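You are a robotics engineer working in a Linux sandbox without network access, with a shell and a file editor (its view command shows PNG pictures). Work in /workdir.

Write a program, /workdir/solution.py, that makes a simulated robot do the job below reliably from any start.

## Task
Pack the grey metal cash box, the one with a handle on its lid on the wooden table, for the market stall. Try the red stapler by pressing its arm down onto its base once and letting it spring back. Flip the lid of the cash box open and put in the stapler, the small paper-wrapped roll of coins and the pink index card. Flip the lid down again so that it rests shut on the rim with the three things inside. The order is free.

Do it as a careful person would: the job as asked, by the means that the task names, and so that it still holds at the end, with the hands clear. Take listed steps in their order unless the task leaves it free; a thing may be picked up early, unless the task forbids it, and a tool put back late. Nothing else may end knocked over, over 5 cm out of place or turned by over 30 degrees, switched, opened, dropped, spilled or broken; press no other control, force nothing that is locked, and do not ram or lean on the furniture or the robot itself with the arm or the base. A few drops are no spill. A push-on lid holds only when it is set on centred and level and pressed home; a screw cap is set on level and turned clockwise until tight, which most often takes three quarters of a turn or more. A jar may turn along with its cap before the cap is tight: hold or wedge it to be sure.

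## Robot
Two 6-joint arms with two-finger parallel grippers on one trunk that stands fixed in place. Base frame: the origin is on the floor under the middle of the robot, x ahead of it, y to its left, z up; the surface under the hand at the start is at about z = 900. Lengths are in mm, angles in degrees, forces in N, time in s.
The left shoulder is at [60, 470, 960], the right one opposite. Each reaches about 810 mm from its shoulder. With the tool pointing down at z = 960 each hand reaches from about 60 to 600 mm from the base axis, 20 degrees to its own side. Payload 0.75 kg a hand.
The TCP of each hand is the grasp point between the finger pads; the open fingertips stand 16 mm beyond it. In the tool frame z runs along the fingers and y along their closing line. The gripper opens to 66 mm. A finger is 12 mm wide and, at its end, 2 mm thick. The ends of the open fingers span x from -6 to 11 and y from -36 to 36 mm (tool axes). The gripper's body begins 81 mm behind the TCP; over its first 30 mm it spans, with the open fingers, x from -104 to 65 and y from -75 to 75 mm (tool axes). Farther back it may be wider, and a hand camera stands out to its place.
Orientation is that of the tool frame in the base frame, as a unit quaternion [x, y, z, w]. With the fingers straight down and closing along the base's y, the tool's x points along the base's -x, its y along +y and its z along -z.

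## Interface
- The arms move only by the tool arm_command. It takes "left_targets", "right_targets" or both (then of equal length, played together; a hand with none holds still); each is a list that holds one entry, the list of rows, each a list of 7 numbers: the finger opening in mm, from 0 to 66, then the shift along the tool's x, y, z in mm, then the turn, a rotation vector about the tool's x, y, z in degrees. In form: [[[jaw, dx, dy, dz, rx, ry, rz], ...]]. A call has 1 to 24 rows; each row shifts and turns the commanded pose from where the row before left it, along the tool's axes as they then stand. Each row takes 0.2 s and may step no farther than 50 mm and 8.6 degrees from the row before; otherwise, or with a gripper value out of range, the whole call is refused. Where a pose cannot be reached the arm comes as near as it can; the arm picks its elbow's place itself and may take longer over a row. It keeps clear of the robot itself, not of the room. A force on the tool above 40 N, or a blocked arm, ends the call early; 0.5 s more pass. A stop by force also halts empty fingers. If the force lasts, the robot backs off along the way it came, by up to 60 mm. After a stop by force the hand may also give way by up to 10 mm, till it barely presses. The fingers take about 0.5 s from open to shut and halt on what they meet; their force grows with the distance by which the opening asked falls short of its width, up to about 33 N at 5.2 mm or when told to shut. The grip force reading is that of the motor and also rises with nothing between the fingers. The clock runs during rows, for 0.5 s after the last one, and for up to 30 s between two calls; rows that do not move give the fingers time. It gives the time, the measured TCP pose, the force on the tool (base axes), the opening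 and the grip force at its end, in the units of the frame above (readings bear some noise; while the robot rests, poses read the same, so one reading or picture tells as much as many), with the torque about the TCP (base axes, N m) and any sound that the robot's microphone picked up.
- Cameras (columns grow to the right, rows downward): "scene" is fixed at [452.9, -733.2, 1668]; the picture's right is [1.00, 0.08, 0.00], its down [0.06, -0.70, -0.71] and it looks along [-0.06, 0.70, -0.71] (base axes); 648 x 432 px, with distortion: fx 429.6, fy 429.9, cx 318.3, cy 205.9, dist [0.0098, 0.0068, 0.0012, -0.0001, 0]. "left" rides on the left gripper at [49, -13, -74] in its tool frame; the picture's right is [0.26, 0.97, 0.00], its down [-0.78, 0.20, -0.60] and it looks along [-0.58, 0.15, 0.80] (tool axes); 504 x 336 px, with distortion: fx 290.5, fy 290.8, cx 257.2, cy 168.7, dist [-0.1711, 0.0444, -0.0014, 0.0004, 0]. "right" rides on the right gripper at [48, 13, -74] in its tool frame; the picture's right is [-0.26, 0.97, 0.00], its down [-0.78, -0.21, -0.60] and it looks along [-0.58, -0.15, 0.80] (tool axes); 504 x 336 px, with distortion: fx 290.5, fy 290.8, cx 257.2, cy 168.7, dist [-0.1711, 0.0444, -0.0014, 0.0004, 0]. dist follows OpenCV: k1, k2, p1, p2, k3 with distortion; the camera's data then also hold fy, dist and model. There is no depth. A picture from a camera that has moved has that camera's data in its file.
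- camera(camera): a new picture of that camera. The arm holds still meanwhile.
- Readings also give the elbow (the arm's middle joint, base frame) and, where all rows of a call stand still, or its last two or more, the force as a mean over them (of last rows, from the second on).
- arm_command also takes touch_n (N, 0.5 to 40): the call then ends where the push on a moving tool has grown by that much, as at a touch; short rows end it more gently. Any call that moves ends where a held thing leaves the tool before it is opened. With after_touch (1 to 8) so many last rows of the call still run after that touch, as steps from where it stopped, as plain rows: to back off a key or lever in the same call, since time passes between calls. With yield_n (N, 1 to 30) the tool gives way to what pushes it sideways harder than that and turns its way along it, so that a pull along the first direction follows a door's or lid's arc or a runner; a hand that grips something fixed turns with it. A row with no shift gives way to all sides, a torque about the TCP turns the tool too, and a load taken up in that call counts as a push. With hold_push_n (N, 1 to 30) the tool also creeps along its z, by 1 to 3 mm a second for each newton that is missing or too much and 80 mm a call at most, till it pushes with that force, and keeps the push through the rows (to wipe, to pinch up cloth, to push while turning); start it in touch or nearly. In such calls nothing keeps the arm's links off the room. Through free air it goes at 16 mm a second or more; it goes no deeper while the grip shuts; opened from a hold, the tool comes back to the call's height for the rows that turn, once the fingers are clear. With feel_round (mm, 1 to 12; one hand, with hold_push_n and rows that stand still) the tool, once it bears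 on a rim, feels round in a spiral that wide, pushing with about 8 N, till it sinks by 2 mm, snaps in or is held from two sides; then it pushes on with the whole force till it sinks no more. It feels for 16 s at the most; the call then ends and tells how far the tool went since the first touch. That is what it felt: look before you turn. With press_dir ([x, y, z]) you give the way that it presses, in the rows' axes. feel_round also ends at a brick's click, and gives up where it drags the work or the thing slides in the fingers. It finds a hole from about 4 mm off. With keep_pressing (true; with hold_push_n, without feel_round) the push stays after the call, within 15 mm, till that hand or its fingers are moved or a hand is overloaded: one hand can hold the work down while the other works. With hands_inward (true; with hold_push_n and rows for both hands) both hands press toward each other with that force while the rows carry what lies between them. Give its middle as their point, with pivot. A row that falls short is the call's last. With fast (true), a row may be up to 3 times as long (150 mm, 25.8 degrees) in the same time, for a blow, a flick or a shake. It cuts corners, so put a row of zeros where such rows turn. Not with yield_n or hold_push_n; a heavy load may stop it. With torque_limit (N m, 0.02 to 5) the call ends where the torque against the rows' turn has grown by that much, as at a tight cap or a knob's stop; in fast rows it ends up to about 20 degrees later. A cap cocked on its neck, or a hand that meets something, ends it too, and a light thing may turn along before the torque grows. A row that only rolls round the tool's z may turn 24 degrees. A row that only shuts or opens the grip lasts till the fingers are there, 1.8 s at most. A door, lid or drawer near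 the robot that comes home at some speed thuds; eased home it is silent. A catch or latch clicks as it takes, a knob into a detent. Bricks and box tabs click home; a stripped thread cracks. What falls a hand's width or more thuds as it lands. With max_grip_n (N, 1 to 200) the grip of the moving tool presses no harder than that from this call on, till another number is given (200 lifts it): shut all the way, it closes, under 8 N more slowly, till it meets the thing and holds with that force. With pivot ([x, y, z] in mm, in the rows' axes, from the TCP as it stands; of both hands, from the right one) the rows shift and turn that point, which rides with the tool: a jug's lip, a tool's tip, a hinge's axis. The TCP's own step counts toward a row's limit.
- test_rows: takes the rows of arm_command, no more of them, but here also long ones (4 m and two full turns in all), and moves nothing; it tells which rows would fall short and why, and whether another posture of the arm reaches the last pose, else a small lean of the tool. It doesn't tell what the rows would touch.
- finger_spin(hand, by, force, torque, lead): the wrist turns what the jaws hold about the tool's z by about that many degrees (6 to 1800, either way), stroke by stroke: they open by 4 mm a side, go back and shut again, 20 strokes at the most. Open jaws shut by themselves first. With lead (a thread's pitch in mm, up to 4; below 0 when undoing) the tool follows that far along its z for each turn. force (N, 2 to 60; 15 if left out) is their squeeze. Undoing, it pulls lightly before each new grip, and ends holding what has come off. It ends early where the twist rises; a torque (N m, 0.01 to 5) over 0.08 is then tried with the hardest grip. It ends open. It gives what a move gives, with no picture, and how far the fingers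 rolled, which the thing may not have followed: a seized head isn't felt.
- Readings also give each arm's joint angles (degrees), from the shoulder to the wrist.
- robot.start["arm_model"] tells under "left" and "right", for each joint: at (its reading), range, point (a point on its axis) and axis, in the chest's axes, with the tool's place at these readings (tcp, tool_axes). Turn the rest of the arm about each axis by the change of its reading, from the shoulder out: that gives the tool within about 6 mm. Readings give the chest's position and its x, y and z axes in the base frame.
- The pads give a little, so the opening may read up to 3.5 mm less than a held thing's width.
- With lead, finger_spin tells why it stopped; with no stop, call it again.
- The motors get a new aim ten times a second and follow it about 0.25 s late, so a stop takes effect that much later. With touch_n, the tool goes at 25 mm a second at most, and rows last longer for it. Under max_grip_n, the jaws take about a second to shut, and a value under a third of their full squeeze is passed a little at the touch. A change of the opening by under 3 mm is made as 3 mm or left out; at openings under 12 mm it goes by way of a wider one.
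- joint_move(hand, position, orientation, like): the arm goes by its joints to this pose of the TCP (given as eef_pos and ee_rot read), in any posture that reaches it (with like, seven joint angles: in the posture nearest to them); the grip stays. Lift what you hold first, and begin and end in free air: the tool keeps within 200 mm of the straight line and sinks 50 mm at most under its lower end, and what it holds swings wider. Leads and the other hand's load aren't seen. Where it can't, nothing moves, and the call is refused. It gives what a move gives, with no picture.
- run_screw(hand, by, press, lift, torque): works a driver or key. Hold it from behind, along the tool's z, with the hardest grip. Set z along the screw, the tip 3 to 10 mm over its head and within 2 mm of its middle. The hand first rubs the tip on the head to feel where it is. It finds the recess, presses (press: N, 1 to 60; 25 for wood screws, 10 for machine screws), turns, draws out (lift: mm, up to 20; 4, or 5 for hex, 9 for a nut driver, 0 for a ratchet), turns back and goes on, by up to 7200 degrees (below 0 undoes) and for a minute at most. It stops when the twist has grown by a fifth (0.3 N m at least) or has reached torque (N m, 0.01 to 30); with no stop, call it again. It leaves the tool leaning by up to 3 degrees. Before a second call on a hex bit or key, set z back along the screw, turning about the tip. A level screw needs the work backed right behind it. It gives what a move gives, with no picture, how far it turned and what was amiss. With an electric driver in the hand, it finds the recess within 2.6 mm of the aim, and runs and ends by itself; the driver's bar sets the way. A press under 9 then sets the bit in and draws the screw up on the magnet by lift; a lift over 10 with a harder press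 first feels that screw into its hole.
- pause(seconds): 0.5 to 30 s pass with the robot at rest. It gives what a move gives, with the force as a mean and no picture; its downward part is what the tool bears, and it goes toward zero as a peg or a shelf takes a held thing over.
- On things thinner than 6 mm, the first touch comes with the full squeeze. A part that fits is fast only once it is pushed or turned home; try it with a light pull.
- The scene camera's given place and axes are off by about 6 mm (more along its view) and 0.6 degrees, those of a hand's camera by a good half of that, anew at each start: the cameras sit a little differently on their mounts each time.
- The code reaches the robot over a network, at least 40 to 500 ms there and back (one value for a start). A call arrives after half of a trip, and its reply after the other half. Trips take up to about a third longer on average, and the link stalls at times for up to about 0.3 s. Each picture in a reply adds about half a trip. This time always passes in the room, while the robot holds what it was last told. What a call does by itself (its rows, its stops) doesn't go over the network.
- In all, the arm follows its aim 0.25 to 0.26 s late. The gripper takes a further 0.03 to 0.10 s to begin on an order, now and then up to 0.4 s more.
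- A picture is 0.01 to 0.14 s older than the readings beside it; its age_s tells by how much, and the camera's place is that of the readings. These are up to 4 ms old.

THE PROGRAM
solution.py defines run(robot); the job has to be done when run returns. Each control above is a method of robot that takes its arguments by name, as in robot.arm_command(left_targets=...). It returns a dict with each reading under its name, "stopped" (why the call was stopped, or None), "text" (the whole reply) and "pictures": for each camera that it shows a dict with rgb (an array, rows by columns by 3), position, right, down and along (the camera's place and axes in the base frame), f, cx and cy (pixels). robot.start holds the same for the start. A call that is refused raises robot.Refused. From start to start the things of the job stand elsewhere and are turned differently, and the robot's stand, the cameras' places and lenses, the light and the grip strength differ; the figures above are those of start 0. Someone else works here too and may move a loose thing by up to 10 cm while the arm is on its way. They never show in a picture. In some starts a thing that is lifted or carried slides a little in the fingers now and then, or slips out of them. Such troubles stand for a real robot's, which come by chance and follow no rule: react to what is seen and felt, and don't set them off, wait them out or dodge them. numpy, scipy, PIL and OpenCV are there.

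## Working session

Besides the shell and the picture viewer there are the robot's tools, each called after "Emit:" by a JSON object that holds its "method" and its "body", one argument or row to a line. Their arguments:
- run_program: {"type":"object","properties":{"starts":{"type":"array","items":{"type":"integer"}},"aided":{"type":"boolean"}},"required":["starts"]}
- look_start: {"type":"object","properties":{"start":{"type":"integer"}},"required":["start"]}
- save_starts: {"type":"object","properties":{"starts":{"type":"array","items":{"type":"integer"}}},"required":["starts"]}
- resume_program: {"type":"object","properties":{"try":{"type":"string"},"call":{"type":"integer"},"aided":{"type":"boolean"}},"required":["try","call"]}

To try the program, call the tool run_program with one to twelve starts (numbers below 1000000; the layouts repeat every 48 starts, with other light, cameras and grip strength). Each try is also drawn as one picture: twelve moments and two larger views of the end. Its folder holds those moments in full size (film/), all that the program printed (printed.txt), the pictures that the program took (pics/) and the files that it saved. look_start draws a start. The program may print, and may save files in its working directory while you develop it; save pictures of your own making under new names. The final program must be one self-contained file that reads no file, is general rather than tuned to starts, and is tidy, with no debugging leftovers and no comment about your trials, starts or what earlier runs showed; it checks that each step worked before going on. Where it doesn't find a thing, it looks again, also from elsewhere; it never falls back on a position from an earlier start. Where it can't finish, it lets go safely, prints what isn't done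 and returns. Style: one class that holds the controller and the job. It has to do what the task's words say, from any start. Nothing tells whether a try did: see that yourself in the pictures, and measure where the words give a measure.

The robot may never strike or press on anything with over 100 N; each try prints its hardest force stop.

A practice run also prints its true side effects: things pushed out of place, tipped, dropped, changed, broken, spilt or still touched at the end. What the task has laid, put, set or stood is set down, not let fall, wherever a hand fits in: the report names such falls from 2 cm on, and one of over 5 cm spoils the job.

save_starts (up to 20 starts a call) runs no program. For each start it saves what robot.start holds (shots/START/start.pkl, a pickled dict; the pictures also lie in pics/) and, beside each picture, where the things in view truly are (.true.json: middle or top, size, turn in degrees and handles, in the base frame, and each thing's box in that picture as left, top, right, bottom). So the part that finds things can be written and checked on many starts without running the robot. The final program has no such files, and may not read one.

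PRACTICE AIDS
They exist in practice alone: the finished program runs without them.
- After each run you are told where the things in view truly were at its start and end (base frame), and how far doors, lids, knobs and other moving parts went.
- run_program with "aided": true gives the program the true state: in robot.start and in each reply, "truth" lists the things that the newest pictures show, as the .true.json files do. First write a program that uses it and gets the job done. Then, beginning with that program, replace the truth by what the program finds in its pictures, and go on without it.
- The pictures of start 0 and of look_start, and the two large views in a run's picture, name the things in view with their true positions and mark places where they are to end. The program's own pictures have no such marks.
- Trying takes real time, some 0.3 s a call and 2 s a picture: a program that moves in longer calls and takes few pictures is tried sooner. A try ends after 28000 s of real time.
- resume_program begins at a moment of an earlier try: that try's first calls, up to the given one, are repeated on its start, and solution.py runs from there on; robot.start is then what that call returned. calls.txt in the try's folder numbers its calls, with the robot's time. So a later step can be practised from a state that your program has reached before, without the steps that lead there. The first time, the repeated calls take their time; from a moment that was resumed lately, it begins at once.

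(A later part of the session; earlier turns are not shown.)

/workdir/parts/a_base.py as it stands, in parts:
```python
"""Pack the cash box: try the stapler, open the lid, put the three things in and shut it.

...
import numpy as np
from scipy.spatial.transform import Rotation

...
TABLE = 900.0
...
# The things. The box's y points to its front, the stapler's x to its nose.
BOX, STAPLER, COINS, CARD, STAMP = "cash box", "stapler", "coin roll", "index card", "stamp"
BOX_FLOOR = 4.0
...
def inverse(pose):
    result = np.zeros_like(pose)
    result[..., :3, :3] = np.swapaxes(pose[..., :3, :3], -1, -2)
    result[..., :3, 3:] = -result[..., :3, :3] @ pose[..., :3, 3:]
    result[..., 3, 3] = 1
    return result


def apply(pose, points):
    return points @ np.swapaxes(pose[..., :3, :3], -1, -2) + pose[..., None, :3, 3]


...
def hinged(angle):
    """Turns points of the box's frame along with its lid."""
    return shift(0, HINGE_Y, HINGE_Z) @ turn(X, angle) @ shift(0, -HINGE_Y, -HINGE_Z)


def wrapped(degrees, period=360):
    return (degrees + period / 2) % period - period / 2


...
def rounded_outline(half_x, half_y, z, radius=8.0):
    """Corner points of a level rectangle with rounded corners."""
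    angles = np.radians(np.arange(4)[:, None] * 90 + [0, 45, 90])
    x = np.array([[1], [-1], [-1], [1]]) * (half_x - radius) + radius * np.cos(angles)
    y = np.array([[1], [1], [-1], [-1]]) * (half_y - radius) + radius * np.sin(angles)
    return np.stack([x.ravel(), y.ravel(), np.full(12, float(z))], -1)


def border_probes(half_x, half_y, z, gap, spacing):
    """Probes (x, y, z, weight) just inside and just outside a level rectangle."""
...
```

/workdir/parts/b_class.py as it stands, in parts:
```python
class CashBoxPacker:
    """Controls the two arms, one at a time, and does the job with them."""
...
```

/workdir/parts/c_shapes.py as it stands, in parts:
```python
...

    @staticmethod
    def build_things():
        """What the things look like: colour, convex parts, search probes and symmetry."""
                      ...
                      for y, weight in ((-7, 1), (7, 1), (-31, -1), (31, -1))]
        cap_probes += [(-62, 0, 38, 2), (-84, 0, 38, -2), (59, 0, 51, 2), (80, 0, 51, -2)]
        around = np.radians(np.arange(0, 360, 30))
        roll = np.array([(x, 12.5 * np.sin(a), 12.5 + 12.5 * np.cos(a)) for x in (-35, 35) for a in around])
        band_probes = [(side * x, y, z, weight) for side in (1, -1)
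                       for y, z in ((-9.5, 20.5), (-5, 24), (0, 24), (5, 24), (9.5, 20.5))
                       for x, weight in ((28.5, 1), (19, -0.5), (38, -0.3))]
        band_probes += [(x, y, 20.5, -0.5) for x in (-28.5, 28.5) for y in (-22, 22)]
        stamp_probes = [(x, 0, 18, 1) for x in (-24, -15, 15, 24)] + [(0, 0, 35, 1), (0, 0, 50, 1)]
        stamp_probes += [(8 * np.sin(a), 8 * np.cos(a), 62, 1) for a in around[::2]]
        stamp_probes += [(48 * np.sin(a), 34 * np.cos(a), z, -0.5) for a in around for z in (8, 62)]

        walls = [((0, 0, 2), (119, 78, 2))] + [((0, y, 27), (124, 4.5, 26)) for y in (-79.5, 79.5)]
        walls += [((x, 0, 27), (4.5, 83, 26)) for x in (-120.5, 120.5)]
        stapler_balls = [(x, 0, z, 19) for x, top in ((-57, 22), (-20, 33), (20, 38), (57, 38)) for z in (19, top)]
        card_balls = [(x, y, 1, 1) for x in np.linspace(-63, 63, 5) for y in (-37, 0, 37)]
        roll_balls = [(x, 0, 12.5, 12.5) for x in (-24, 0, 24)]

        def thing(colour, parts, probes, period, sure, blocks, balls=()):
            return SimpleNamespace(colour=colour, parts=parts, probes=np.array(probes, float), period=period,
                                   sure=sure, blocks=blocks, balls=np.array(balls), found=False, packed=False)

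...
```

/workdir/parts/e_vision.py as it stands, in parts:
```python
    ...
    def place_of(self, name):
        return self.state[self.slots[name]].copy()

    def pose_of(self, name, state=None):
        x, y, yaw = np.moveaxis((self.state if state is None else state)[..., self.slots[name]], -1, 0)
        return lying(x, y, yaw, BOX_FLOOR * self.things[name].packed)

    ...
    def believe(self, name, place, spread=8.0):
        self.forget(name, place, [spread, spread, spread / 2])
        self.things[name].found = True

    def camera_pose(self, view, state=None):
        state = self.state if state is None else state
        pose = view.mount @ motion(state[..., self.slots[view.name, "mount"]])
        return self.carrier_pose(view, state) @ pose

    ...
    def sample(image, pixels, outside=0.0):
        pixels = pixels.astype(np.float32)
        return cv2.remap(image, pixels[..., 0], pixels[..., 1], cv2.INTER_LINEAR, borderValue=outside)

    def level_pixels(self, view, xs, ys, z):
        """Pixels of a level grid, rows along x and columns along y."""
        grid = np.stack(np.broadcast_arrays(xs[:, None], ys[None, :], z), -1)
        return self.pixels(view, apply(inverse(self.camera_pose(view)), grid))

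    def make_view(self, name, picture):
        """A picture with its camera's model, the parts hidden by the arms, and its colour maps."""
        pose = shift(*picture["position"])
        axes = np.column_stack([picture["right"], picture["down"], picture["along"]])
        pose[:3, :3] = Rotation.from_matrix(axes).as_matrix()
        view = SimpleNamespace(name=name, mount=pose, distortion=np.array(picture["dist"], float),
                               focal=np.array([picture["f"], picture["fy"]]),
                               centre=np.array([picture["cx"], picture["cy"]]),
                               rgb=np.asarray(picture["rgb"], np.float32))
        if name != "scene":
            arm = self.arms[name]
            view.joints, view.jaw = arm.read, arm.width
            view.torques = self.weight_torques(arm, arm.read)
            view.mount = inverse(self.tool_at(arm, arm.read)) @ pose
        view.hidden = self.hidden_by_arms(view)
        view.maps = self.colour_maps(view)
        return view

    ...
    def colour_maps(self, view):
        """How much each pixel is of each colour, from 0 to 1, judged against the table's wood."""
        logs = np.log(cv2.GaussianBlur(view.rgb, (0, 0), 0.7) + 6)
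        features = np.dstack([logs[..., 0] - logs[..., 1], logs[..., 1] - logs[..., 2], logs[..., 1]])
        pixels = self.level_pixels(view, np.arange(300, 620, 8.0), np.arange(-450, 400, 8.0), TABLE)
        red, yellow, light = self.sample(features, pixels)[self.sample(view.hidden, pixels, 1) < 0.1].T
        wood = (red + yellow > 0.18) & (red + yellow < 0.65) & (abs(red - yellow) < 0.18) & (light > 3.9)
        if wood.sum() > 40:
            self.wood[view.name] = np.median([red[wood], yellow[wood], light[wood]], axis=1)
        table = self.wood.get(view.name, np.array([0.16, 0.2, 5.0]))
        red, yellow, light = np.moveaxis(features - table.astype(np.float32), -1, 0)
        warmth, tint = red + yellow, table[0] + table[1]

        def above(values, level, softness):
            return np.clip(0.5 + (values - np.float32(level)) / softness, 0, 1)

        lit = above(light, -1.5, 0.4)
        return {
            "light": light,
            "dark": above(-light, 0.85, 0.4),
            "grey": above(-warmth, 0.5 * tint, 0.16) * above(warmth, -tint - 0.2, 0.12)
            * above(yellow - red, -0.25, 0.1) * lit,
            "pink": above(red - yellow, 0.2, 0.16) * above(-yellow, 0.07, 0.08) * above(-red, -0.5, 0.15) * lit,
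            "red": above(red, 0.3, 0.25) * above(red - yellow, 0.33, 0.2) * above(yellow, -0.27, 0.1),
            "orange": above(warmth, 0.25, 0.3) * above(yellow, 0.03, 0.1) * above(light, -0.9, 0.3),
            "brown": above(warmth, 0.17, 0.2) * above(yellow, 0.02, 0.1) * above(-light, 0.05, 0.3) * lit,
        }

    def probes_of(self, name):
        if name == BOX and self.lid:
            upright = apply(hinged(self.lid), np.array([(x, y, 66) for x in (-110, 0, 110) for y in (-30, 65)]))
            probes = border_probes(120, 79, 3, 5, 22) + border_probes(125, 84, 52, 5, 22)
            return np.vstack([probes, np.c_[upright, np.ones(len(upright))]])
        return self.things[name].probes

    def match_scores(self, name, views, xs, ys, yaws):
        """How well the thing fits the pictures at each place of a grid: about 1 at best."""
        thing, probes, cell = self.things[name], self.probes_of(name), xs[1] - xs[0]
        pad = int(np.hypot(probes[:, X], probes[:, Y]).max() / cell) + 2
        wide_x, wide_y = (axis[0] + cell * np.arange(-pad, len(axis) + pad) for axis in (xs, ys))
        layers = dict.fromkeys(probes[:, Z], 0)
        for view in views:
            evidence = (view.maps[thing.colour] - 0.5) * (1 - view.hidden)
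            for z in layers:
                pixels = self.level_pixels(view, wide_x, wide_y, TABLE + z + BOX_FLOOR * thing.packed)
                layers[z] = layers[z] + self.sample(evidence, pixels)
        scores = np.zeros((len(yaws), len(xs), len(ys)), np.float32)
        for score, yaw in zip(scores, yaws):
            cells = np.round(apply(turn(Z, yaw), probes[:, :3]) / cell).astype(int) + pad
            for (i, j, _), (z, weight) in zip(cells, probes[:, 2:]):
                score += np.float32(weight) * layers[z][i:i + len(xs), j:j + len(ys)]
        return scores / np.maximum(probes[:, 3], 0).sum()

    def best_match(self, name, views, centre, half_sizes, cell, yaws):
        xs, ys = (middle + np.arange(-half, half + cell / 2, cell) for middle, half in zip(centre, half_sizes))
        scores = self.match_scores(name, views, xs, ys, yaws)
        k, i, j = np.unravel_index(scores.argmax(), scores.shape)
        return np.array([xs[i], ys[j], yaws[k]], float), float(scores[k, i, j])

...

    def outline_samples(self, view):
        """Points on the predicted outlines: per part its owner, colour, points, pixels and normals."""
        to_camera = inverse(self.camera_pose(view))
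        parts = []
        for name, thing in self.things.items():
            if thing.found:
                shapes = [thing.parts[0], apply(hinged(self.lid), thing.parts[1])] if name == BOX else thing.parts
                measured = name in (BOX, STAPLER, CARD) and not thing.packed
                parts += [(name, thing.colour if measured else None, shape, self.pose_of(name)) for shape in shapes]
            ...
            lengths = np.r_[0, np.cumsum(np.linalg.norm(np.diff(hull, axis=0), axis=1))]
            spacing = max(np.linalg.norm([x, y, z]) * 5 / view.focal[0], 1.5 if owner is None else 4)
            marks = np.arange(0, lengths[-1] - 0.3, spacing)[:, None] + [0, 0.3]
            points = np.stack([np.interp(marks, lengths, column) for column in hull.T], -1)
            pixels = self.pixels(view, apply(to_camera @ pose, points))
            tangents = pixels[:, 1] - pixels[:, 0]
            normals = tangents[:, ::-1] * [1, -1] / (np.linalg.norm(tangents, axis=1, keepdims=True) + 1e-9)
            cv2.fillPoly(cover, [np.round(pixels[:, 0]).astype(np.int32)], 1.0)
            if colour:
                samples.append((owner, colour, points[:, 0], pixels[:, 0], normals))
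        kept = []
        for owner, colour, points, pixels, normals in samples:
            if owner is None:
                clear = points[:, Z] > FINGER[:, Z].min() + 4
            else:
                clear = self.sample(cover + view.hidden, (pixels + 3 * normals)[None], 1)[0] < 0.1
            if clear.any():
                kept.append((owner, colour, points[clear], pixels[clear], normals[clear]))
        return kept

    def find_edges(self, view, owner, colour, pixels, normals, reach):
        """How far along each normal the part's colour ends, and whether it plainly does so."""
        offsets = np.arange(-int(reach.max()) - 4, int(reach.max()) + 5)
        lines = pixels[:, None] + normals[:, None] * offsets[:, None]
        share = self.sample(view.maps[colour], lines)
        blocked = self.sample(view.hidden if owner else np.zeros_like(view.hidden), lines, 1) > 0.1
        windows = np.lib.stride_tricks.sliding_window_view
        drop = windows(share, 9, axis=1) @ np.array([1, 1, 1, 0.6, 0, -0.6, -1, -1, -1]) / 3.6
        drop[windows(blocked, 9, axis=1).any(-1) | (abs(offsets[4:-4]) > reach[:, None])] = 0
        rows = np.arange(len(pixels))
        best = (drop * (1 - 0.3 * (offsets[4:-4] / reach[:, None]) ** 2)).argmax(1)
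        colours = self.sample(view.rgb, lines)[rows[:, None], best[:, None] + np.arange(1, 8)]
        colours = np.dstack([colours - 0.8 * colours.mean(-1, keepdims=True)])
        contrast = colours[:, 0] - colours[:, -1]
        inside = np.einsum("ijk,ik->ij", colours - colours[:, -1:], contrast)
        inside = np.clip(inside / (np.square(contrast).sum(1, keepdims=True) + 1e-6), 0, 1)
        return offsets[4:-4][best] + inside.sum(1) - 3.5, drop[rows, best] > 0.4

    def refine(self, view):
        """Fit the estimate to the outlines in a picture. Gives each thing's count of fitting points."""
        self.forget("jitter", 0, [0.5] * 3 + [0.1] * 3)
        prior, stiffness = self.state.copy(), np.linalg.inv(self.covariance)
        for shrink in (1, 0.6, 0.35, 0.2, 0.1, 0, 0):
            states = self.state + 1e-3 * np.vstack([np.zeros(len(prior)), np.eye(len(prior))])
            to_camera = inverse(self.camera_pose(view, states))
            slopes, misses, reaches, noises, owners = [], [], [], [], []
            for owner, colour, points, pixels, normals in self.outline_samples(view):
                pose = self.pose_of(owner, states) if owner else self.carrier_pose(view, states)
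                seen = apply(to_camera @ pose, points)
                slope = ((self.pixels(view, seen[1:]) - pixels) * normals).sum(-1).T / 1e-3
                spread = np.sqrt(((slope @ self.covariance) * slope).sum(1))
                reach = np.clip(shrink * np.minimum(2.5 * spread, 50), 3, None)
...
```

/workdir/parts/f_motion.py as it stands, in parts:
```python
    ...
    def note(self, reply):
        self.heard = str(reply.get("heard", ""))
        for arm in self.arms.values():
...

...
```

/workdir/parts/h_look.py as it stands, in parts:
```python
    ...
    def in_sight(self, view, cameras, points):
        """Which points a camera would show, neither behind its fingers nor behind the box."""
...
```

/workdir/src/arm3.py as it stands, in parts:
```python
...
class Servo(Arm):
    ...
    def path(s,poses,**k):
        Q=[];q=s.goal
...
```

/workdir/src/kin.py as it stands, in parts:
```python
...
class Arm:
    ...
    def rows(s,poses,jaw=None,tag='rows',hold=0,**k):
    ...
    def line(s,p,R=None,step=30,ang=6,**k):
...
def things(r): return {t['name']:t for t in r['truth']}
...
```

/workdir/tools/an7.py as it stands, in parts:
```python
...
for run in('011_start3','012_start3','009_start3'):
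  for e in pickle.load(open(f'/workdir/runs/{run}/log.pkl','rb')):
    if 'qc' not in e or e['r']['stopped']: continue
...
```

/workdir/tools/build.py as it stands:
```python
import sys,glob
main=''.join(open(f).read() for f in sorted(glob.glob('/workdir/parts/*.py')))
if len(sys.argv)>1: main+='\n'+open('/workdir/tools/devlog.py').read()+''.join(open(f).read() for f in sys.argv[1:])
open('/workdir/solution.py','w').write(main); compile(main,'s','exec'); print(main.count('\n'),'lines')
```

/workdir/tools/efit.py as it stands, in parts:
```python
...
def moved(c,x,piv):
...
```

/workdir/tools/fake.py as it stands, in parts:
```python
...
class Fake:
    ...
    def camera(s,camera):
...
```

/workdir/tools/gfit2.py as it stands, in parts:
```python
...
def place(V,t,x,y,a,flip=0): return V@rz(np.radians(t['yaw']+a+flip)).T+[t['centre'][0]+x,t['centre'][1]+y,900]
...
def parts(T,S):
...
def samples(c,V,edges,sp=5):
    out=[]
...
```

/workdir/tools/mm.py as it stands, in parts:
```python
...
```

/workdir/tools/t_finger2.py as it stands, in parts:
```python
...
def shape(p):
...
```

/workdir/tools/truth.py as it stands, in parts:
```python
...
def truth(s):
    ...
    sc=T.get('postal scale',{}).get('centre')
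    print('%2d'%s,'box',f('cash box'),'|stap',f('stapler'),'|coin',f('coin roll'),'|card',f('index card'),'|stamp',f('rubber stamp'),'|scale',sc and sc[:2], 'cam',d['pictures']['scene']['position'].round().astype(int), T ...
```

View /workdir/view/v.png

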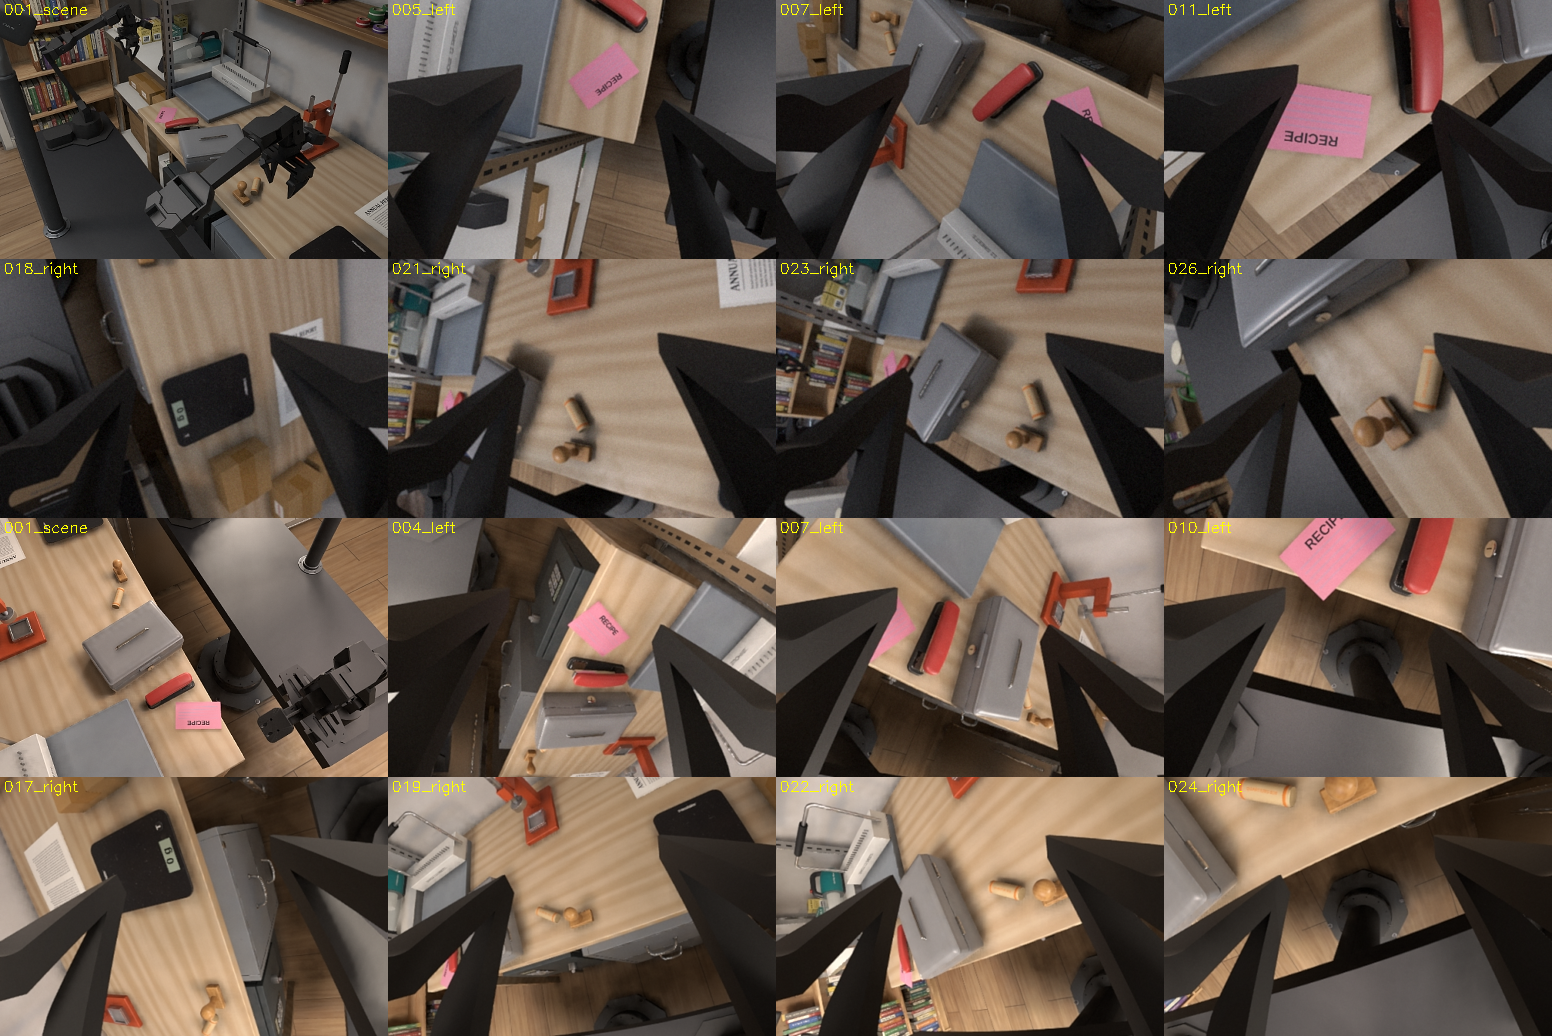

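```bash
cd /workdir; python3 - <<'E'
s=open('parts/e_vision.py').read()
a=s.index("    def best_match("); b=s.index("    def outline_samples(")
s=s[:a]+'''    def match_grid(self, name, view, place, leeway, cell, yaws):
        """Places around a given one, and their scores."""
        xs, ys = (middle + np.arange(-half, half + cell / 2, cell) for middle, half in zip(place, leeway))
        yaws = place[2] + yaws
        places = np.stack(np.meshgrid(yaws, xs, ys, indexing="ij"), -1)[..., [1, 2, 0]]
        return places, self.match_scores(name, view, xs, ys, yaws)

    def discover(self, name, views):
        """Search the table for a thing, in pictures that may be some cm out of line."""
        thing, total = self.things[name], 0
        middle, leeway = thing.zone
        for view in views:
            places, scores = self.match_grid(name, view, (*middle, 0), leeway, 3.5, np.arange(0, thing.period, 9))
            for other in self.things:
                if other != name and self.things[other].found and not self.things[other].packed:
                    offsets = apply(inverse(self.pose_of(other)), np.dstack([places[0, ..., :2], 0 * scores[0]]))
                    half = abs(self.things[other].parts[0]).max(0) + 8 if other != BOX or not self.lid else [0, 0]
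                    scores[:, (abs(offsets[..., X]) < half[X]) & (abs(offsets[..., Y]) < half[Y])] = 0
            scores = np.clip(scores - thing.sure / 2, 0, None)
            total = total + maximum_filter(scores, (3, 9, 9), mode="wrap") + 0.2 * scores
        thing.found = False
        if total.max() > thing.sure * 0.7:
            self.believe(name, places[np.unravel_index(total.argmax(), total.shape)], 15)

    def varied_states(self):
        return self.state + 1e-3 * np.vstack([np.zeros(len(self.state)), np.eye(len(self.state))])

    def track(self, name, view):
        """Match a known thing in a picture, also if it has been moved. Tells whether it shows."""
        thing, states = self.things[name], self.varied_states()
        to_camera = inverse(self.camera_pose(view, states))
        pixels = self.pixels(view, apply(to_camera @ self.pose_of(name, states), np.vstack(thing.parts)))
        slopes = (pixels[1:] - pixels[0]).reshape(len(self.state), -1).T
        slopes = np.linalg.pinv(slopes[:, self.slots[name]]) @ slopes
        doubt = slopes @ self.covariance @ slopes.T + np.diag([3.0, 3.0, 4.0]) ** 2
        reach = 90 if name in (CARD, COINS) else 54
        places, scores = self.match_grid(name, view, self.place_of(name), (129, 129), 3, np.arange(-reach, reach + 1, 6))
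        offsets = places - self.place_of(name)
        surprise = ((offsets @ np.linalg.inv(doubt)) * offsets).sum(-1)
        best = np.unravel_index((scores - 0.012 * np.minimum(surprise, 16)).argmax(), scores.shape)
        if scores[best] < thing.sure:
            return False
        if surprise[best] > 16:
            if self.in_sight(view, self.camera_pose(view), self.spots(name)).mean() < 0.3 and not view.on == name:
                return False
            self.believe(name, places[best], 20)
            return self.track(name, view)
        places, scores = self.match_grid(name, view, places[best], (20, 20), 1, np.arange(-16, 17, 2))
        places, weights = places.reshape(-1, 3), np.exp((scores.ravel() - scores.max()) / 0.02)
        noise = np.cov(places.T, aweights=weights, bias=True) + np.eye(3) * thing.blur ** 2
        gain = self.covariance @ slopes.T @ np.linalg.inv(slopes @ self.covariance @ slopes.T + noise)
        self.state = self.state + gain @ (np.average(places, 0, weights) - self.place_of(name))
        self.covariance = self.covariance - gain @ slopes @ self.covariance
        return True

    def spots(self, name):
        """Some points that a look at the thing should take in."""
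        thing = self.things[name]
        points = np.vstack([thing.parts[0], apply(hinged(self.lid), thing.parts[1])] if name == BOX else thing.parts)
        return apply(self.pose_of(name), points[::len(points) // 12 | 1] * [1.1, 1.1, 1])

'''+s[b:]
s=s.replace("states = self.state + 1e-3 * np.vstack([np.zeros(len(prior)), np.eye(len(prior))])","states = self.varied_states()")
s=s.replace('''def match_scores(self, name, views, xs''','''def match_scores(self, name, view, xs''').replace("fits the pictures at","fits a picture at")
a=s.index("        layers = dict.fromkeys"); b=s.index("        scores = np.zeros((len(yaws)")
s=s[:a]+'''        evidence = (view.maps[thing.colour] - 0.5) * (1 - view.hidden)
        layers = {z: self.sample(evidence, self.level_pixels(view, wide_x, wide_y, TABLE + z + BOX_FLOOR * thing.packed))
                  for z in set(probes[:, Z])}
'''+s[b:]
s=s.replace("view = SimpleNamespace(name=name, mount=pose,","view = SimpleNamespace(name=name, on=None, mount=pose,")
open('parts/e_vision.py','w').write(s)
s=open('parts/a_base.py').read().replace("from scipy.spatial","from scipy.ndimage import maximum_filter\nfrom scipy.spatial"); open('parts/a_base.py','w').write(s)
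s=open('parts/c_shapes.py').read()
a=s.index("        def thing("); b=s.index("    @staticmethod\n    def hand_balls")
s=s[:a]+'''        def thing(balls=(), period=180, blur=3.0, zone=((440, -30), (180, 560)), **looks):
            return SimpleNamespace(balls=np.array(balls), period=period, blur=blur, zone=zone, found=False,
                                   packed=False, **looks)

        return {
            CARD: thing(colour="pink", sure=0.4, parts=[rounded_outline(63.5, 38, 1, 0.1)],
                        probes=border_probes(63.5, 38, 1, 4, 14),
                        blocks=[((0, 0, 0.5), (63.5, 38, 0.5))], balls=card_balls),
            STAPLER: thing(colour="red", sure=0.45, parts=[cap], probes=cap_probes, period=360, blur=5.0,
                           blocks=[((0, 0, 28.5), (75, 19, 28.5))], balls=stapler_balls),
            BOX: thing(colour="grey", sure=0.25, parts=[body, lid], zone=((540, -100), (220, 290)), blocks=walls,
                       probes=border_probes(120, 79, 3, 5, 22) + border_probes(122, 81, 74, 5, 22)),
            COINS: thing(colour="orange", sure=0.35, parts=[roll], probes=band_probes, blur=1.0,
                         blocks=[((0, 0, 12.5), (35, 13, 12.5))], balls=roll_balls),
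            STAMP: thing(colour="brown", sure=0.3, parts=[stamp], probes=stamp_probes, zone=((400, -380), (120, 300)),
                         blocks=[((0, 0, 43), (38, 26, 43))]),
        }

'''+s[b:]
s=s.replace("        stamp_probes = [(x, 0","        stamp = np.vstack([rounded_outline(31, 16, 1), rounded_outline(16, 16, 78)])\n        stamp_probes = [(x, 0")
open('parts/c_shapes.py','w').write(s)
s=open('parts/e_vision.py').read().replace("        return self.things[name].probes","        return np.array(self.things[name].probes, float)"); open('parts/e_vision.py','w').write(s)
E
cat > tools/vis.py <<'E'
import sys,pickle,time,glob; sys.path[:0]=['/workdir/tools']
from truth import *
from mm import mm
exec(''.join(open(f).read() for f in sorted(glob.glob('/workdir/parts/*.py'))))
np.set_printoptions(precision=1,suppress=True,linewidth=220)
NAMES={BOX:'cash box',STAPLER:'stapler',COINS:'coin roll',CARD:'index card',STAMP:'rubber stamp'}
def tp(T,n): t=T[NAMES[n]]; return np.array([*t['centre'][:2],t['yaw']+180.])
def err(p,T,n,per=180): d=p-tp(T,n); d[2]=wrapped(d[2],per); return d
def draw(v,view,mask=False):
    im=view.rgb[...,::-1].copy()
    if mask: im[...,0]+=60*view.hidden
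    im=im.clip(0,255).astype(np.uint8)
    for o,c,pts,px,n in v.outline_samples(view):
        for u in px: cv2.circle(im,tuple(np.round(u*16).astype(int).tolist()),12,(0,255,0),-1,cv2.LINE_AA,4)
    for n in(COINS,STAMP):
        if v.things[n].found:
            for u in v.pixels(view,apply(inverse(v.camera_pose(view))@v.pose_of(n),v.things[n].parts[0])): cv2.circle(im,tuple(np.round(u*16).astype(int).tolist()),12,(255,255,0),-1,cv2.LINE_AA,4)
    return im
def load(run):
    log=pickle.load(open(f'/workdir/runs/{run}/log.pkl','rb')); p=CashBoxPacker(SimpleNamespace(start=log[0][2])); views=[]
    for name,k,r in log[1:]:
        if name=='camera': views.append(p.make_view(k['camera'],r['pictures'][k['camera']]))
        else: p.note(r)
    return p,views
S13=[0,7,39,12,36,38,25,18,44,22,17,35]
def edge_of(s): T=truth(s); return T['rubber stamp']['centre'][0]-60
def fmt(e): return '%5.1f %5.1f %5.1f'%tuple(e)
E
cat > tools/t_sur.py <<'E'
from vis import *
for s in S13:
    p,views=load(f'013_start{s}'); T=truth(s); t0=time.time(); views=[views[i] for i in(0,1,2,4,5,6)]; out='%2d'%s
    for n in (CARD,STAPLER,BOX):
        p.discover(n,views)
    out+=' '.join(' %3d'%np.hypot(*err(p.place_of(n),T,n)[:2]) for n in (CARD,STAPLER,BOX))
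    for w in views:
        out+=' '+''.join(n[1] if p.track(n,w) else '-' for n in (CARD,STAPLER,BOX)); p.refine(w)
    for n in (COINS,STAMP):
        p.discover(n,views); out+=' '+''.join('x' if p.things[n].found and p.track(n,w) else '-' for w in views)
    print(out,'|',' | '.join(fmt(err(p.place_of(n),T,n,360 if n==STAPLER else 180)) for n in p.things),'%.0fs'%(time.time()-t0))
E
cd tools; python3 t_sur.py
```

```text
 0  15   32   23 nta n-- nt- --a -ta nta x--xx- x-xxx- |  -0.4   6.2  -0.1 |   1.3   5.7   0.6 |   3.7   5.9   0.1 |   2.5   2.6  -0.6 |   3.2   7.8   3.8 3s
 7  23   11  282 nta nt- nta --- nt- nt- x--xx- x--xx- |  -9.4   2.7   0.3 |  -8.4   3.7   0.7 |   2.2 208.6 -86.5 |  -6.2   0.8   1.5 | -10.3   3.3   0.1 4s
39  16   13    4 nta nta -ta --- --- --a x-x-xx xxxxxx |  -1.2  -1.0   0.3 |  -0.2  -1.5   1.1 |   1.8  -2.0   0.8 |  -0.4  -5.9  -1.1 | -91.2  30.4 -67.3 4s
12   8    3   26 nt- nt- nt- --- --- --a -xx-xx --xxx- |   2.3  16.0   1.5 |   5.0  15.0   0.8 |  12.5  18.8   0.8 |  16.9 -21.4   1.0 |  21.2 -32.2  16.7 4s
36  12    9   32 nt- nt- -t- --- --- --a x-x-xx x-x-xx |   7.0  -4.5  -0.3 |   6.0  -3.8   0.1 |  63.7  46.0 -89.4 |   7.6  -3.7  -0.0 |  10.9  -7.9 -11.9 3s
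38  16   22  263 nt- nt- nt- --- nt- nt- x-xxxx ---xx- |  -3.2  -1.7  -0.0 |  -2.9  -2.6   0.4 |  14.8 271.6 -73.4 |  -2.1  -4.6  -1.0 |  -6.1  -6.3 -15.2 3s
25  30   21   16 nta nt- nt- --- n-a nta x--xxx ---x-- |  -1.5   4.3   0.5 |  -0.5   3.5   0.7 |   1.8   1.5   0.4 |  -2.7   0.4   1.1 |  -9.1  -4.3 -27.2 3s
18  21   11   10 nta nta -ta --- --- --- x-x-xx x-x-xx |   2.5  -1.4  -0.7 |   2.7  -1.7  -0.6 |   1.5  -2.8  -0.2 |  -2.4  -7.3   1.1 |   6.7 -11.8   8.4 3s
44   9    6    9 nta nt- nt- --- nta nta x---xx x--xx- |   0.1   3.8   0.9 |   1.0   2.7  -0.2 |   4.3   3.9   0.5 |   1.1   0.5   1.6 |   3.2   2.6 -18.1 3s
22   5    3   15 nta --- nt- --- -ta nta x--xxx --xxx- |  -3.7  -2.9   0.3 |  -3.2  -2.4   0.7 |  -1.1  -0.7   0.1 |  -3.1  -1.3  -1.0 |   0.8   9.6  15.4 3s
17   4    4   42 nta nta -ta --- nt- nta x-xxxx x--xx- |  -0.4  -2.2  -0.4 |   0.0  -3.7  -0.8 |  -0.5  -6.8  -0.8 |  -1.3  -3.0  -4.1 |   2.5  -2.7  10.6 3s
35  13   14   18 nta nt- nt- --- --a nta x---xx x--xx- |  -2.7  -0.7   0.6 |  -2.2  -1.4  -0.2 |  -0.7  -1.2   0.2 |  -0.7  -4.0  -0.6 |   0.7  -4.0  17.3 3s
```

```bash
cd /workdir/tools; cat > t_g.py <<'E'
from vis import *
ims=[]
for s in (7,12,36,38):
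    p,views=load(f'013_start{s}')
    for i in (2,5,6):
        w=views[i]; ims+=[w.rgb[...,::-1].astype(np.uint8),(np.dstack([w.maps['grey'],w.maps['grey']*(1-w.hidden),w.maps['grey']*(1-w.hidden)])*255).astype(np.uint8)]
mm(ims,cols=6,scale=.45)
E
python3 t_g.py
```

```text
(no output)
```

View /workdir/view/v.png

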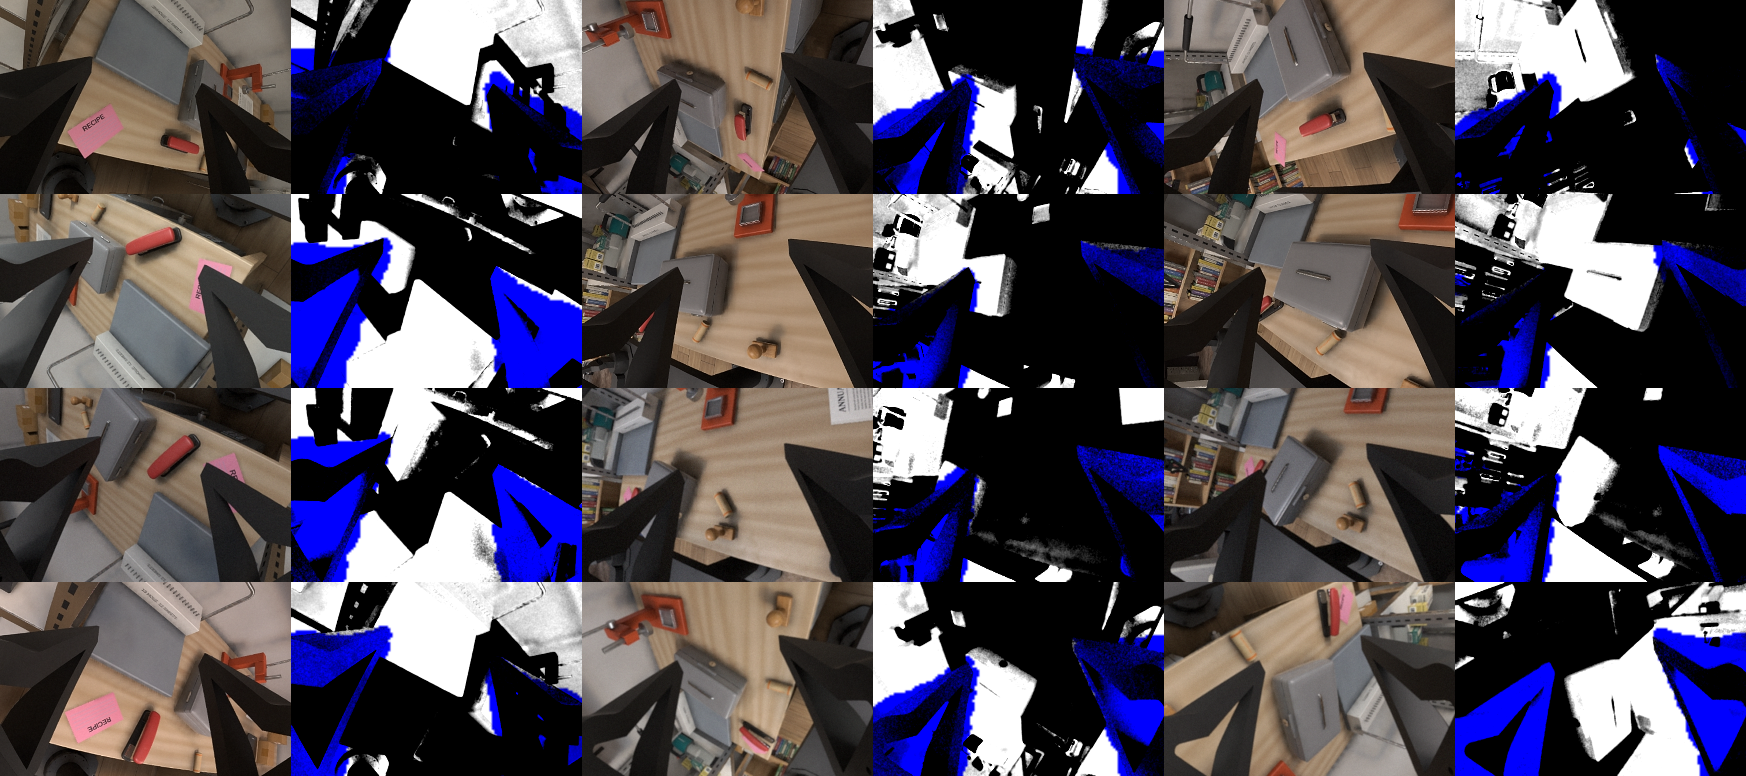

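```bash
cd /workdir/tools; cat > t_g2.py <<'E'
from vis import *
R={k:[] for k in('top','lidwall','wall','low','shadow','wood','plate')}
for s in S13:
    p,views=load(f'013_start{s}'); T=truth(s); e=edge_of(s)
    for n in (CARD,STAPLER,BOX,COINS): p.believe(n,tp(T,n),.3)
    for w in views*2:
        for n in (CARD,STAPLER,COINS): p.track(n,w)
        p.refine(w)
    for w in views:
        logs=np.log(cv2.GaussianBlur(w.rgb,(0,0),.7)+6); tb=p.wood[w.name]; F=np.dstack([(logs[...,0]-logs[...,2])-(tb[0]+tb[1]),logs[...,1]-tb[2],np.full(logs.shape[:2],tb[0]+tb[1])]).astype(np.float32)
        C=p.camera_pose(w); B=p.pose_of(BOX); eye=apply(inverse(B),C[None,:3,3])[0]
        def add(k,P,pose=B):
            P=apply(pose,np.array(P,float)); ok=p.in_sight(w,C,P); R[k]+=list(p.sample(F,p.pixels(w,apply(inverse(C),P))[None])[0][ok])
        add('top',[(x,y,81.5) for x in(-90,0,90) for y in(-45,45)]); add('plate',[(e+260,tp(T,CARD)[1]+y,925) for y in(0,-40)],np.eye(4))
        for ax,sg in((0,1),(0,-1),(1,1),(1,-1)):
            h=(125,84)[ax]
            if eye[ax]*sg>h+100:
                for k,d,z in(('lidwall',-1,64),('wall',-2,38),('low',-4,14),('shadow',8,0),('wood',40,0)):
                    add(k,[(sg*(h+d),t,z) if ax==0 else (t*1.6,sg*(h+d),z) for t in(-55,-30,30,55)])
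for k,v in R.items():
    v=np.array(v); q=lambda a:np.percentile(a,[3,15,50,85,97]).round(2).tolist(); print(k,len(v),'warm',q(v[:,0]),'ratio',q(v[:,0]/v[:,2]),'light',q(v[:,1]))
E
python3 t_g2.py
```

```text
top 267 warm [-0.35, -0.33, -0.3, -0.28, -0.26] ratio [-1.11, -1.01, -0.83, -0.76, -0.65] light [-0.44, -0.32, -0.23, -0.06, 0.16]
lidwall 271 warm [-0.35, -0.32, -0.26, -0.17, -0.11] ratio [-1.06, -0.96, -0.72, -0.49, -0.27] light [-0.88, -0.73, -0.42, -0.11, 0.01]
wall 296 warm [-0.36, -0.31, -0.24, -0.14, -0.08] ratio [-1.03, -0.89, -0.68, -0.4, -0.21] light [-0.97, -0.82, -0.51, -0.13, 0.02]
low 311 warm [-0.27, -0.22, -0.14, -0.06, -0.03] ratio [-0.77, -0.58, -0.4, -0.16, -0.07] light [-1.08, -0.91, -0.55, -0.18, -0.06]
shadow 317 warm [-0.24, -0.03, 0.02, 0.07, 0.12] ratio [-0.71, -0.09, 0.04, 0.19, 0.34] light [-1.04, -0.69, -0.33, -0.09, 0.14]
wood 323 warm [-0.43, -0.04, 0.02, 0.08, 0.64] ratio [-1.25, -0.11, 0.07, 0.24, 1.64] light [-0.96, -0.25, -0.05, 0.1, 0.21]
plate 93 warm [-0.45, -0.44, -0.41, -0.39, -0.36] ratio [-1.52, -1.37, -1.13, -1.02, -0.92] light [-0.5, -0.32, -0.21, -0.14, 0.1]
```

```bash
cd /workdir; python3 - <<'E'
s=open('parts/e_vision.py').read()
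s=s.replace('''"grey": above(-warmth, 0.5 * tint, 0.16) * above(warmth, -tint - 0.2, 0.12)
            * above(yellow - red, -0.25, 0.1) * lit,''','''"grey": above(-warmth, 0.12, 0.16) * above(warmth, -0.385, 0.07) * above(yellow - red, -0.25, 0.1) * lit,''')
s=s.replace("warmth, tint = red + yellow, table[0] + table[1]","warmth = red + yellow")
s=s.replace('''            if colour:
                samples.append((owner, colour, points[:, 0], pixels[:, 0], normals))
''','''            if colour:
                samples.append((owner, colour, points[:, 0], pixels[:, 0], normals))
''')
s=s.replace('''                clear = self.sample(cover + view.hidden, (pixels + 3 * normals)[None], 1)[0] < 0.1
            if clear.any():
                kept.append((owner, colour, points[clear], pixels[clear], normals[clear]))
        return kept
''','''                clear = self.sample(cover + view.hidden, (pixels + 3 * normals)[None], 1)[0] < 0.1
                clear &= (points[:, Z] > 30) | (owner != BOX)
            kept.append((owner, colour, points[clear], pixels[clear], normals[clear]))
        if self.things[BOX].found and not self.lid:
            kept.append(self.seam_samples(view, to_camera @ self.pose_of(BOX)))
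        return [sample for sample in kept if len(sample[2])]

    def seam_samples(self, view, pose):
        """The same for the dark line between the box and its shut lid, on the walls that face the camera."""
        along = np.arange(-108, 109, 8.0)
        points = np.array([(x, y, 53) for x in along[abs(along) > 40] for y in (-84, 84)]
                          + [(x, y, 53) for y in along[abs(along) < 70] for x in (-125, 125)])
        outward = np.where(abs(points) == [125, 84, 0], np.sign(points), 0)
        to_eye = inverse(pose)[:3, 3] - points
        facing = (to_eye * outward).sum(1) > 0.3 * np.linalg.norm(to_eye, axis=1)
        pixels = self.pixels(view, apply(pose, points))
        tangents = self.pixels(view, apply(pose, points + np.cross(outward, [0, 0, 0.3]))) - pixels
        normals = tangents[:, ::-1] * [1, -1] / (np.linalg.norm(tangents, axis=1, keepdims=True) + 1e-9)
        clear = facing & (self.sample(view.hidden, pixels[None], 1)[0] < 0.1)
        return BOX, "line", points[clear], pixels[clear], normals[clear]
''')
s=s.replace('''        drop = windows(share, 9, axis=1) @ np.array([1, 1, 1, 0.6, 0, -0.6, -1, -1, -1]) / 3.6
''','''        kernel = [0, 0, 0, 1, 1.6, 1, 0, 0, 0] if colour == "line" else [1, 1, 1, 0.6, 0, -0.6, -1, -1, -1]
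        drop = windows(share, 9, axis=1) @ np.array(kernel) / 3.6
''')
s=s.replace('''        colours = self.sample(view.rgb, lines)''','''        if colour == "line":
            near = share[rows[:, None], best[:, None] + np.arange(2, 7)] ** 2 + 1e-6
            return offsets[4:-4][best] + near @ np.arange(-2, 3) / near.sum(1), drop[rows, best] > 0.2
        colours = self.sample(view.rgb, lines)''')
s=s.replace("colours = np.dstack([colours - 0.8 * colours.mean(-1, keepdims=True)])","colours = colours - 0.8 * colours.mean(-1, keepdims=True)")
s=s.replace('''            "light": light,
''','''            "light": light,
            "line": cv2.morphologyEx(light, cv2.MORPH_BLACKHAT, np.ones((7, 7), np.uint8)) * 3,
''')
s=s.replace("probes = border_probes(120, 79, 3, 5, 22) + border_probes(125","probes = border_probes(121, 80, 12, 6, 22) + border_probes(125")
open('parts/e_vision.py','w').write(s)
s=open('parts/c_shapes.py').read().replace("border_probes(120, 79, 3, 5, 22) + border_probes(122, 81, 74, 5, 22)","border_probes(121, 80, 12, 6, 22) + border_probes(122, 81, 74, 5, 22)").replace("sure=0.25","sure=0.18"); open('parts/c_shapes.py','w').write(s)
E
cd tools; cat >> t_sur.py <<'E'
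    if s in (7,12,36,39): ims=globals().get('ims',[])+[draw(p,views[i]) for i in(0,2,4,5)]
mm(ims,cols=4,scale=.65)
E
python3 t_sur.py
```

```text
 0  15   32   17 nta n-- nt- --a -ta nta x--xx- x-xxx- |  -1.2   5.0  -0.0 |   0.7   4.7   0.7 |   1.9   5.1   0.2 |   2.0   3.2  -0.9 |   2.9   9.0   3.1 4s
 7  23   11   14 nta nt- nta --- nt- nta x--xx- ---xx- | -35.3  14.9   3.0 | -21.3  19.5   2.9 | -17.4  30.4   3.2 | -12.6  15.3   2.8 | -12.2  16.6  -5.6 4s
39  16   13   11 nta nta -ta --- --- --a x-x-xx xxxxxx |  -3.3  -0.3   0.2 |  -2.7  -0.6   1.0 |  -1.7   0.6   0.8 |  -0.3  -0.5  -0.1 | -89.5  34.3 -66.2 3s
12   8    3    5 nta nta nta --- --a --a -xx-xx --xxx- | -11.9  -4.4   0.1 | -12.7  -4.7  -0.9 | -11.6  -5.7   1.1 |  -9.1   9.1   4.5 |   8.6   8.4  12.8 3s
36  12    9    8 nta nt- -ta --- --- --- x-x-xx x-x-xx |   2.8   0.1   0.0 |   2.1   1.8   0.4 |   2.6   3.7  -0.8 |  17.2  21.8  -0.1 |  13.4  12.3 -12.3 3s
38  16   22   16 nta nt- nt- --a nta nta x-xxxx ---xx- |  -3.1  -0.5   0.1 |  -2.4  -1.5   0.6 |  -4.2  -0.2  -0.2 |  -2.2  -4.1  -1.1 |  -6.9  -6.2 -15.5 3s
25  30   21   13 nta nta nt- --a n-a nta x--xxx ---x-- |  -2.8  -0.1   0.1 |  -2.5  -0.5   0.3 |  -2.4  -1.0   0.3 |  -4.2  -1.5   1.5 | -12.4  -5.7  -6.9 3s
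18  21   11   10 nta nta -ta --- --- --a x-x-xx x-x-xx |   2.3  -1.2  -0.4 |   3.1  -1.2  -0.3 |   1.7  -1.6  -0.1 |  -1.0  -4.0   1.8 |   7.5  -9.7   8.5 3s
44   9    6    7 nta nt- nt- --- nta nta x---xx x--xx- |  -6.5  -1.8   0.9 |  -5.3  -3.7  -0.5 |  -9.4  -8.0  -0.7 |  -4.3  -8.3   1.4 |   2.0 -12.6 -19.5 3s
22   5    3   12 nta --- nt- --a -ta nta x--xxx --xxx- |  -3.7  -3.1   0.2 |  -3.2  -2.2   0.8 |  -2.9   0.0   0.1 |  -3.1  -0.6  -1.0 |   1.1  10.3  15.2 3s
17   4    4   36 nta nta -ta --- nta nta x-xxxx x--xx- |  -0.5  -2.2  -0.5 |  -1.1  -3.3  -0.9 |  -1.7  -5.0  -0.6 |  -2.1  -1.6  -3.6 |   1.5  -1.8  13.5 4s
35  13   14   15 nta nt- nt- --- --a nta x---xx x--xx- |  -5.2  -1.4   0.4 |  -4.8  -1.8  -0.4 |  -4.7  -1.8  -0.1 |  -3.5  -3.6  -0.5 |  -3.1  -3.8  17.4 4s
```

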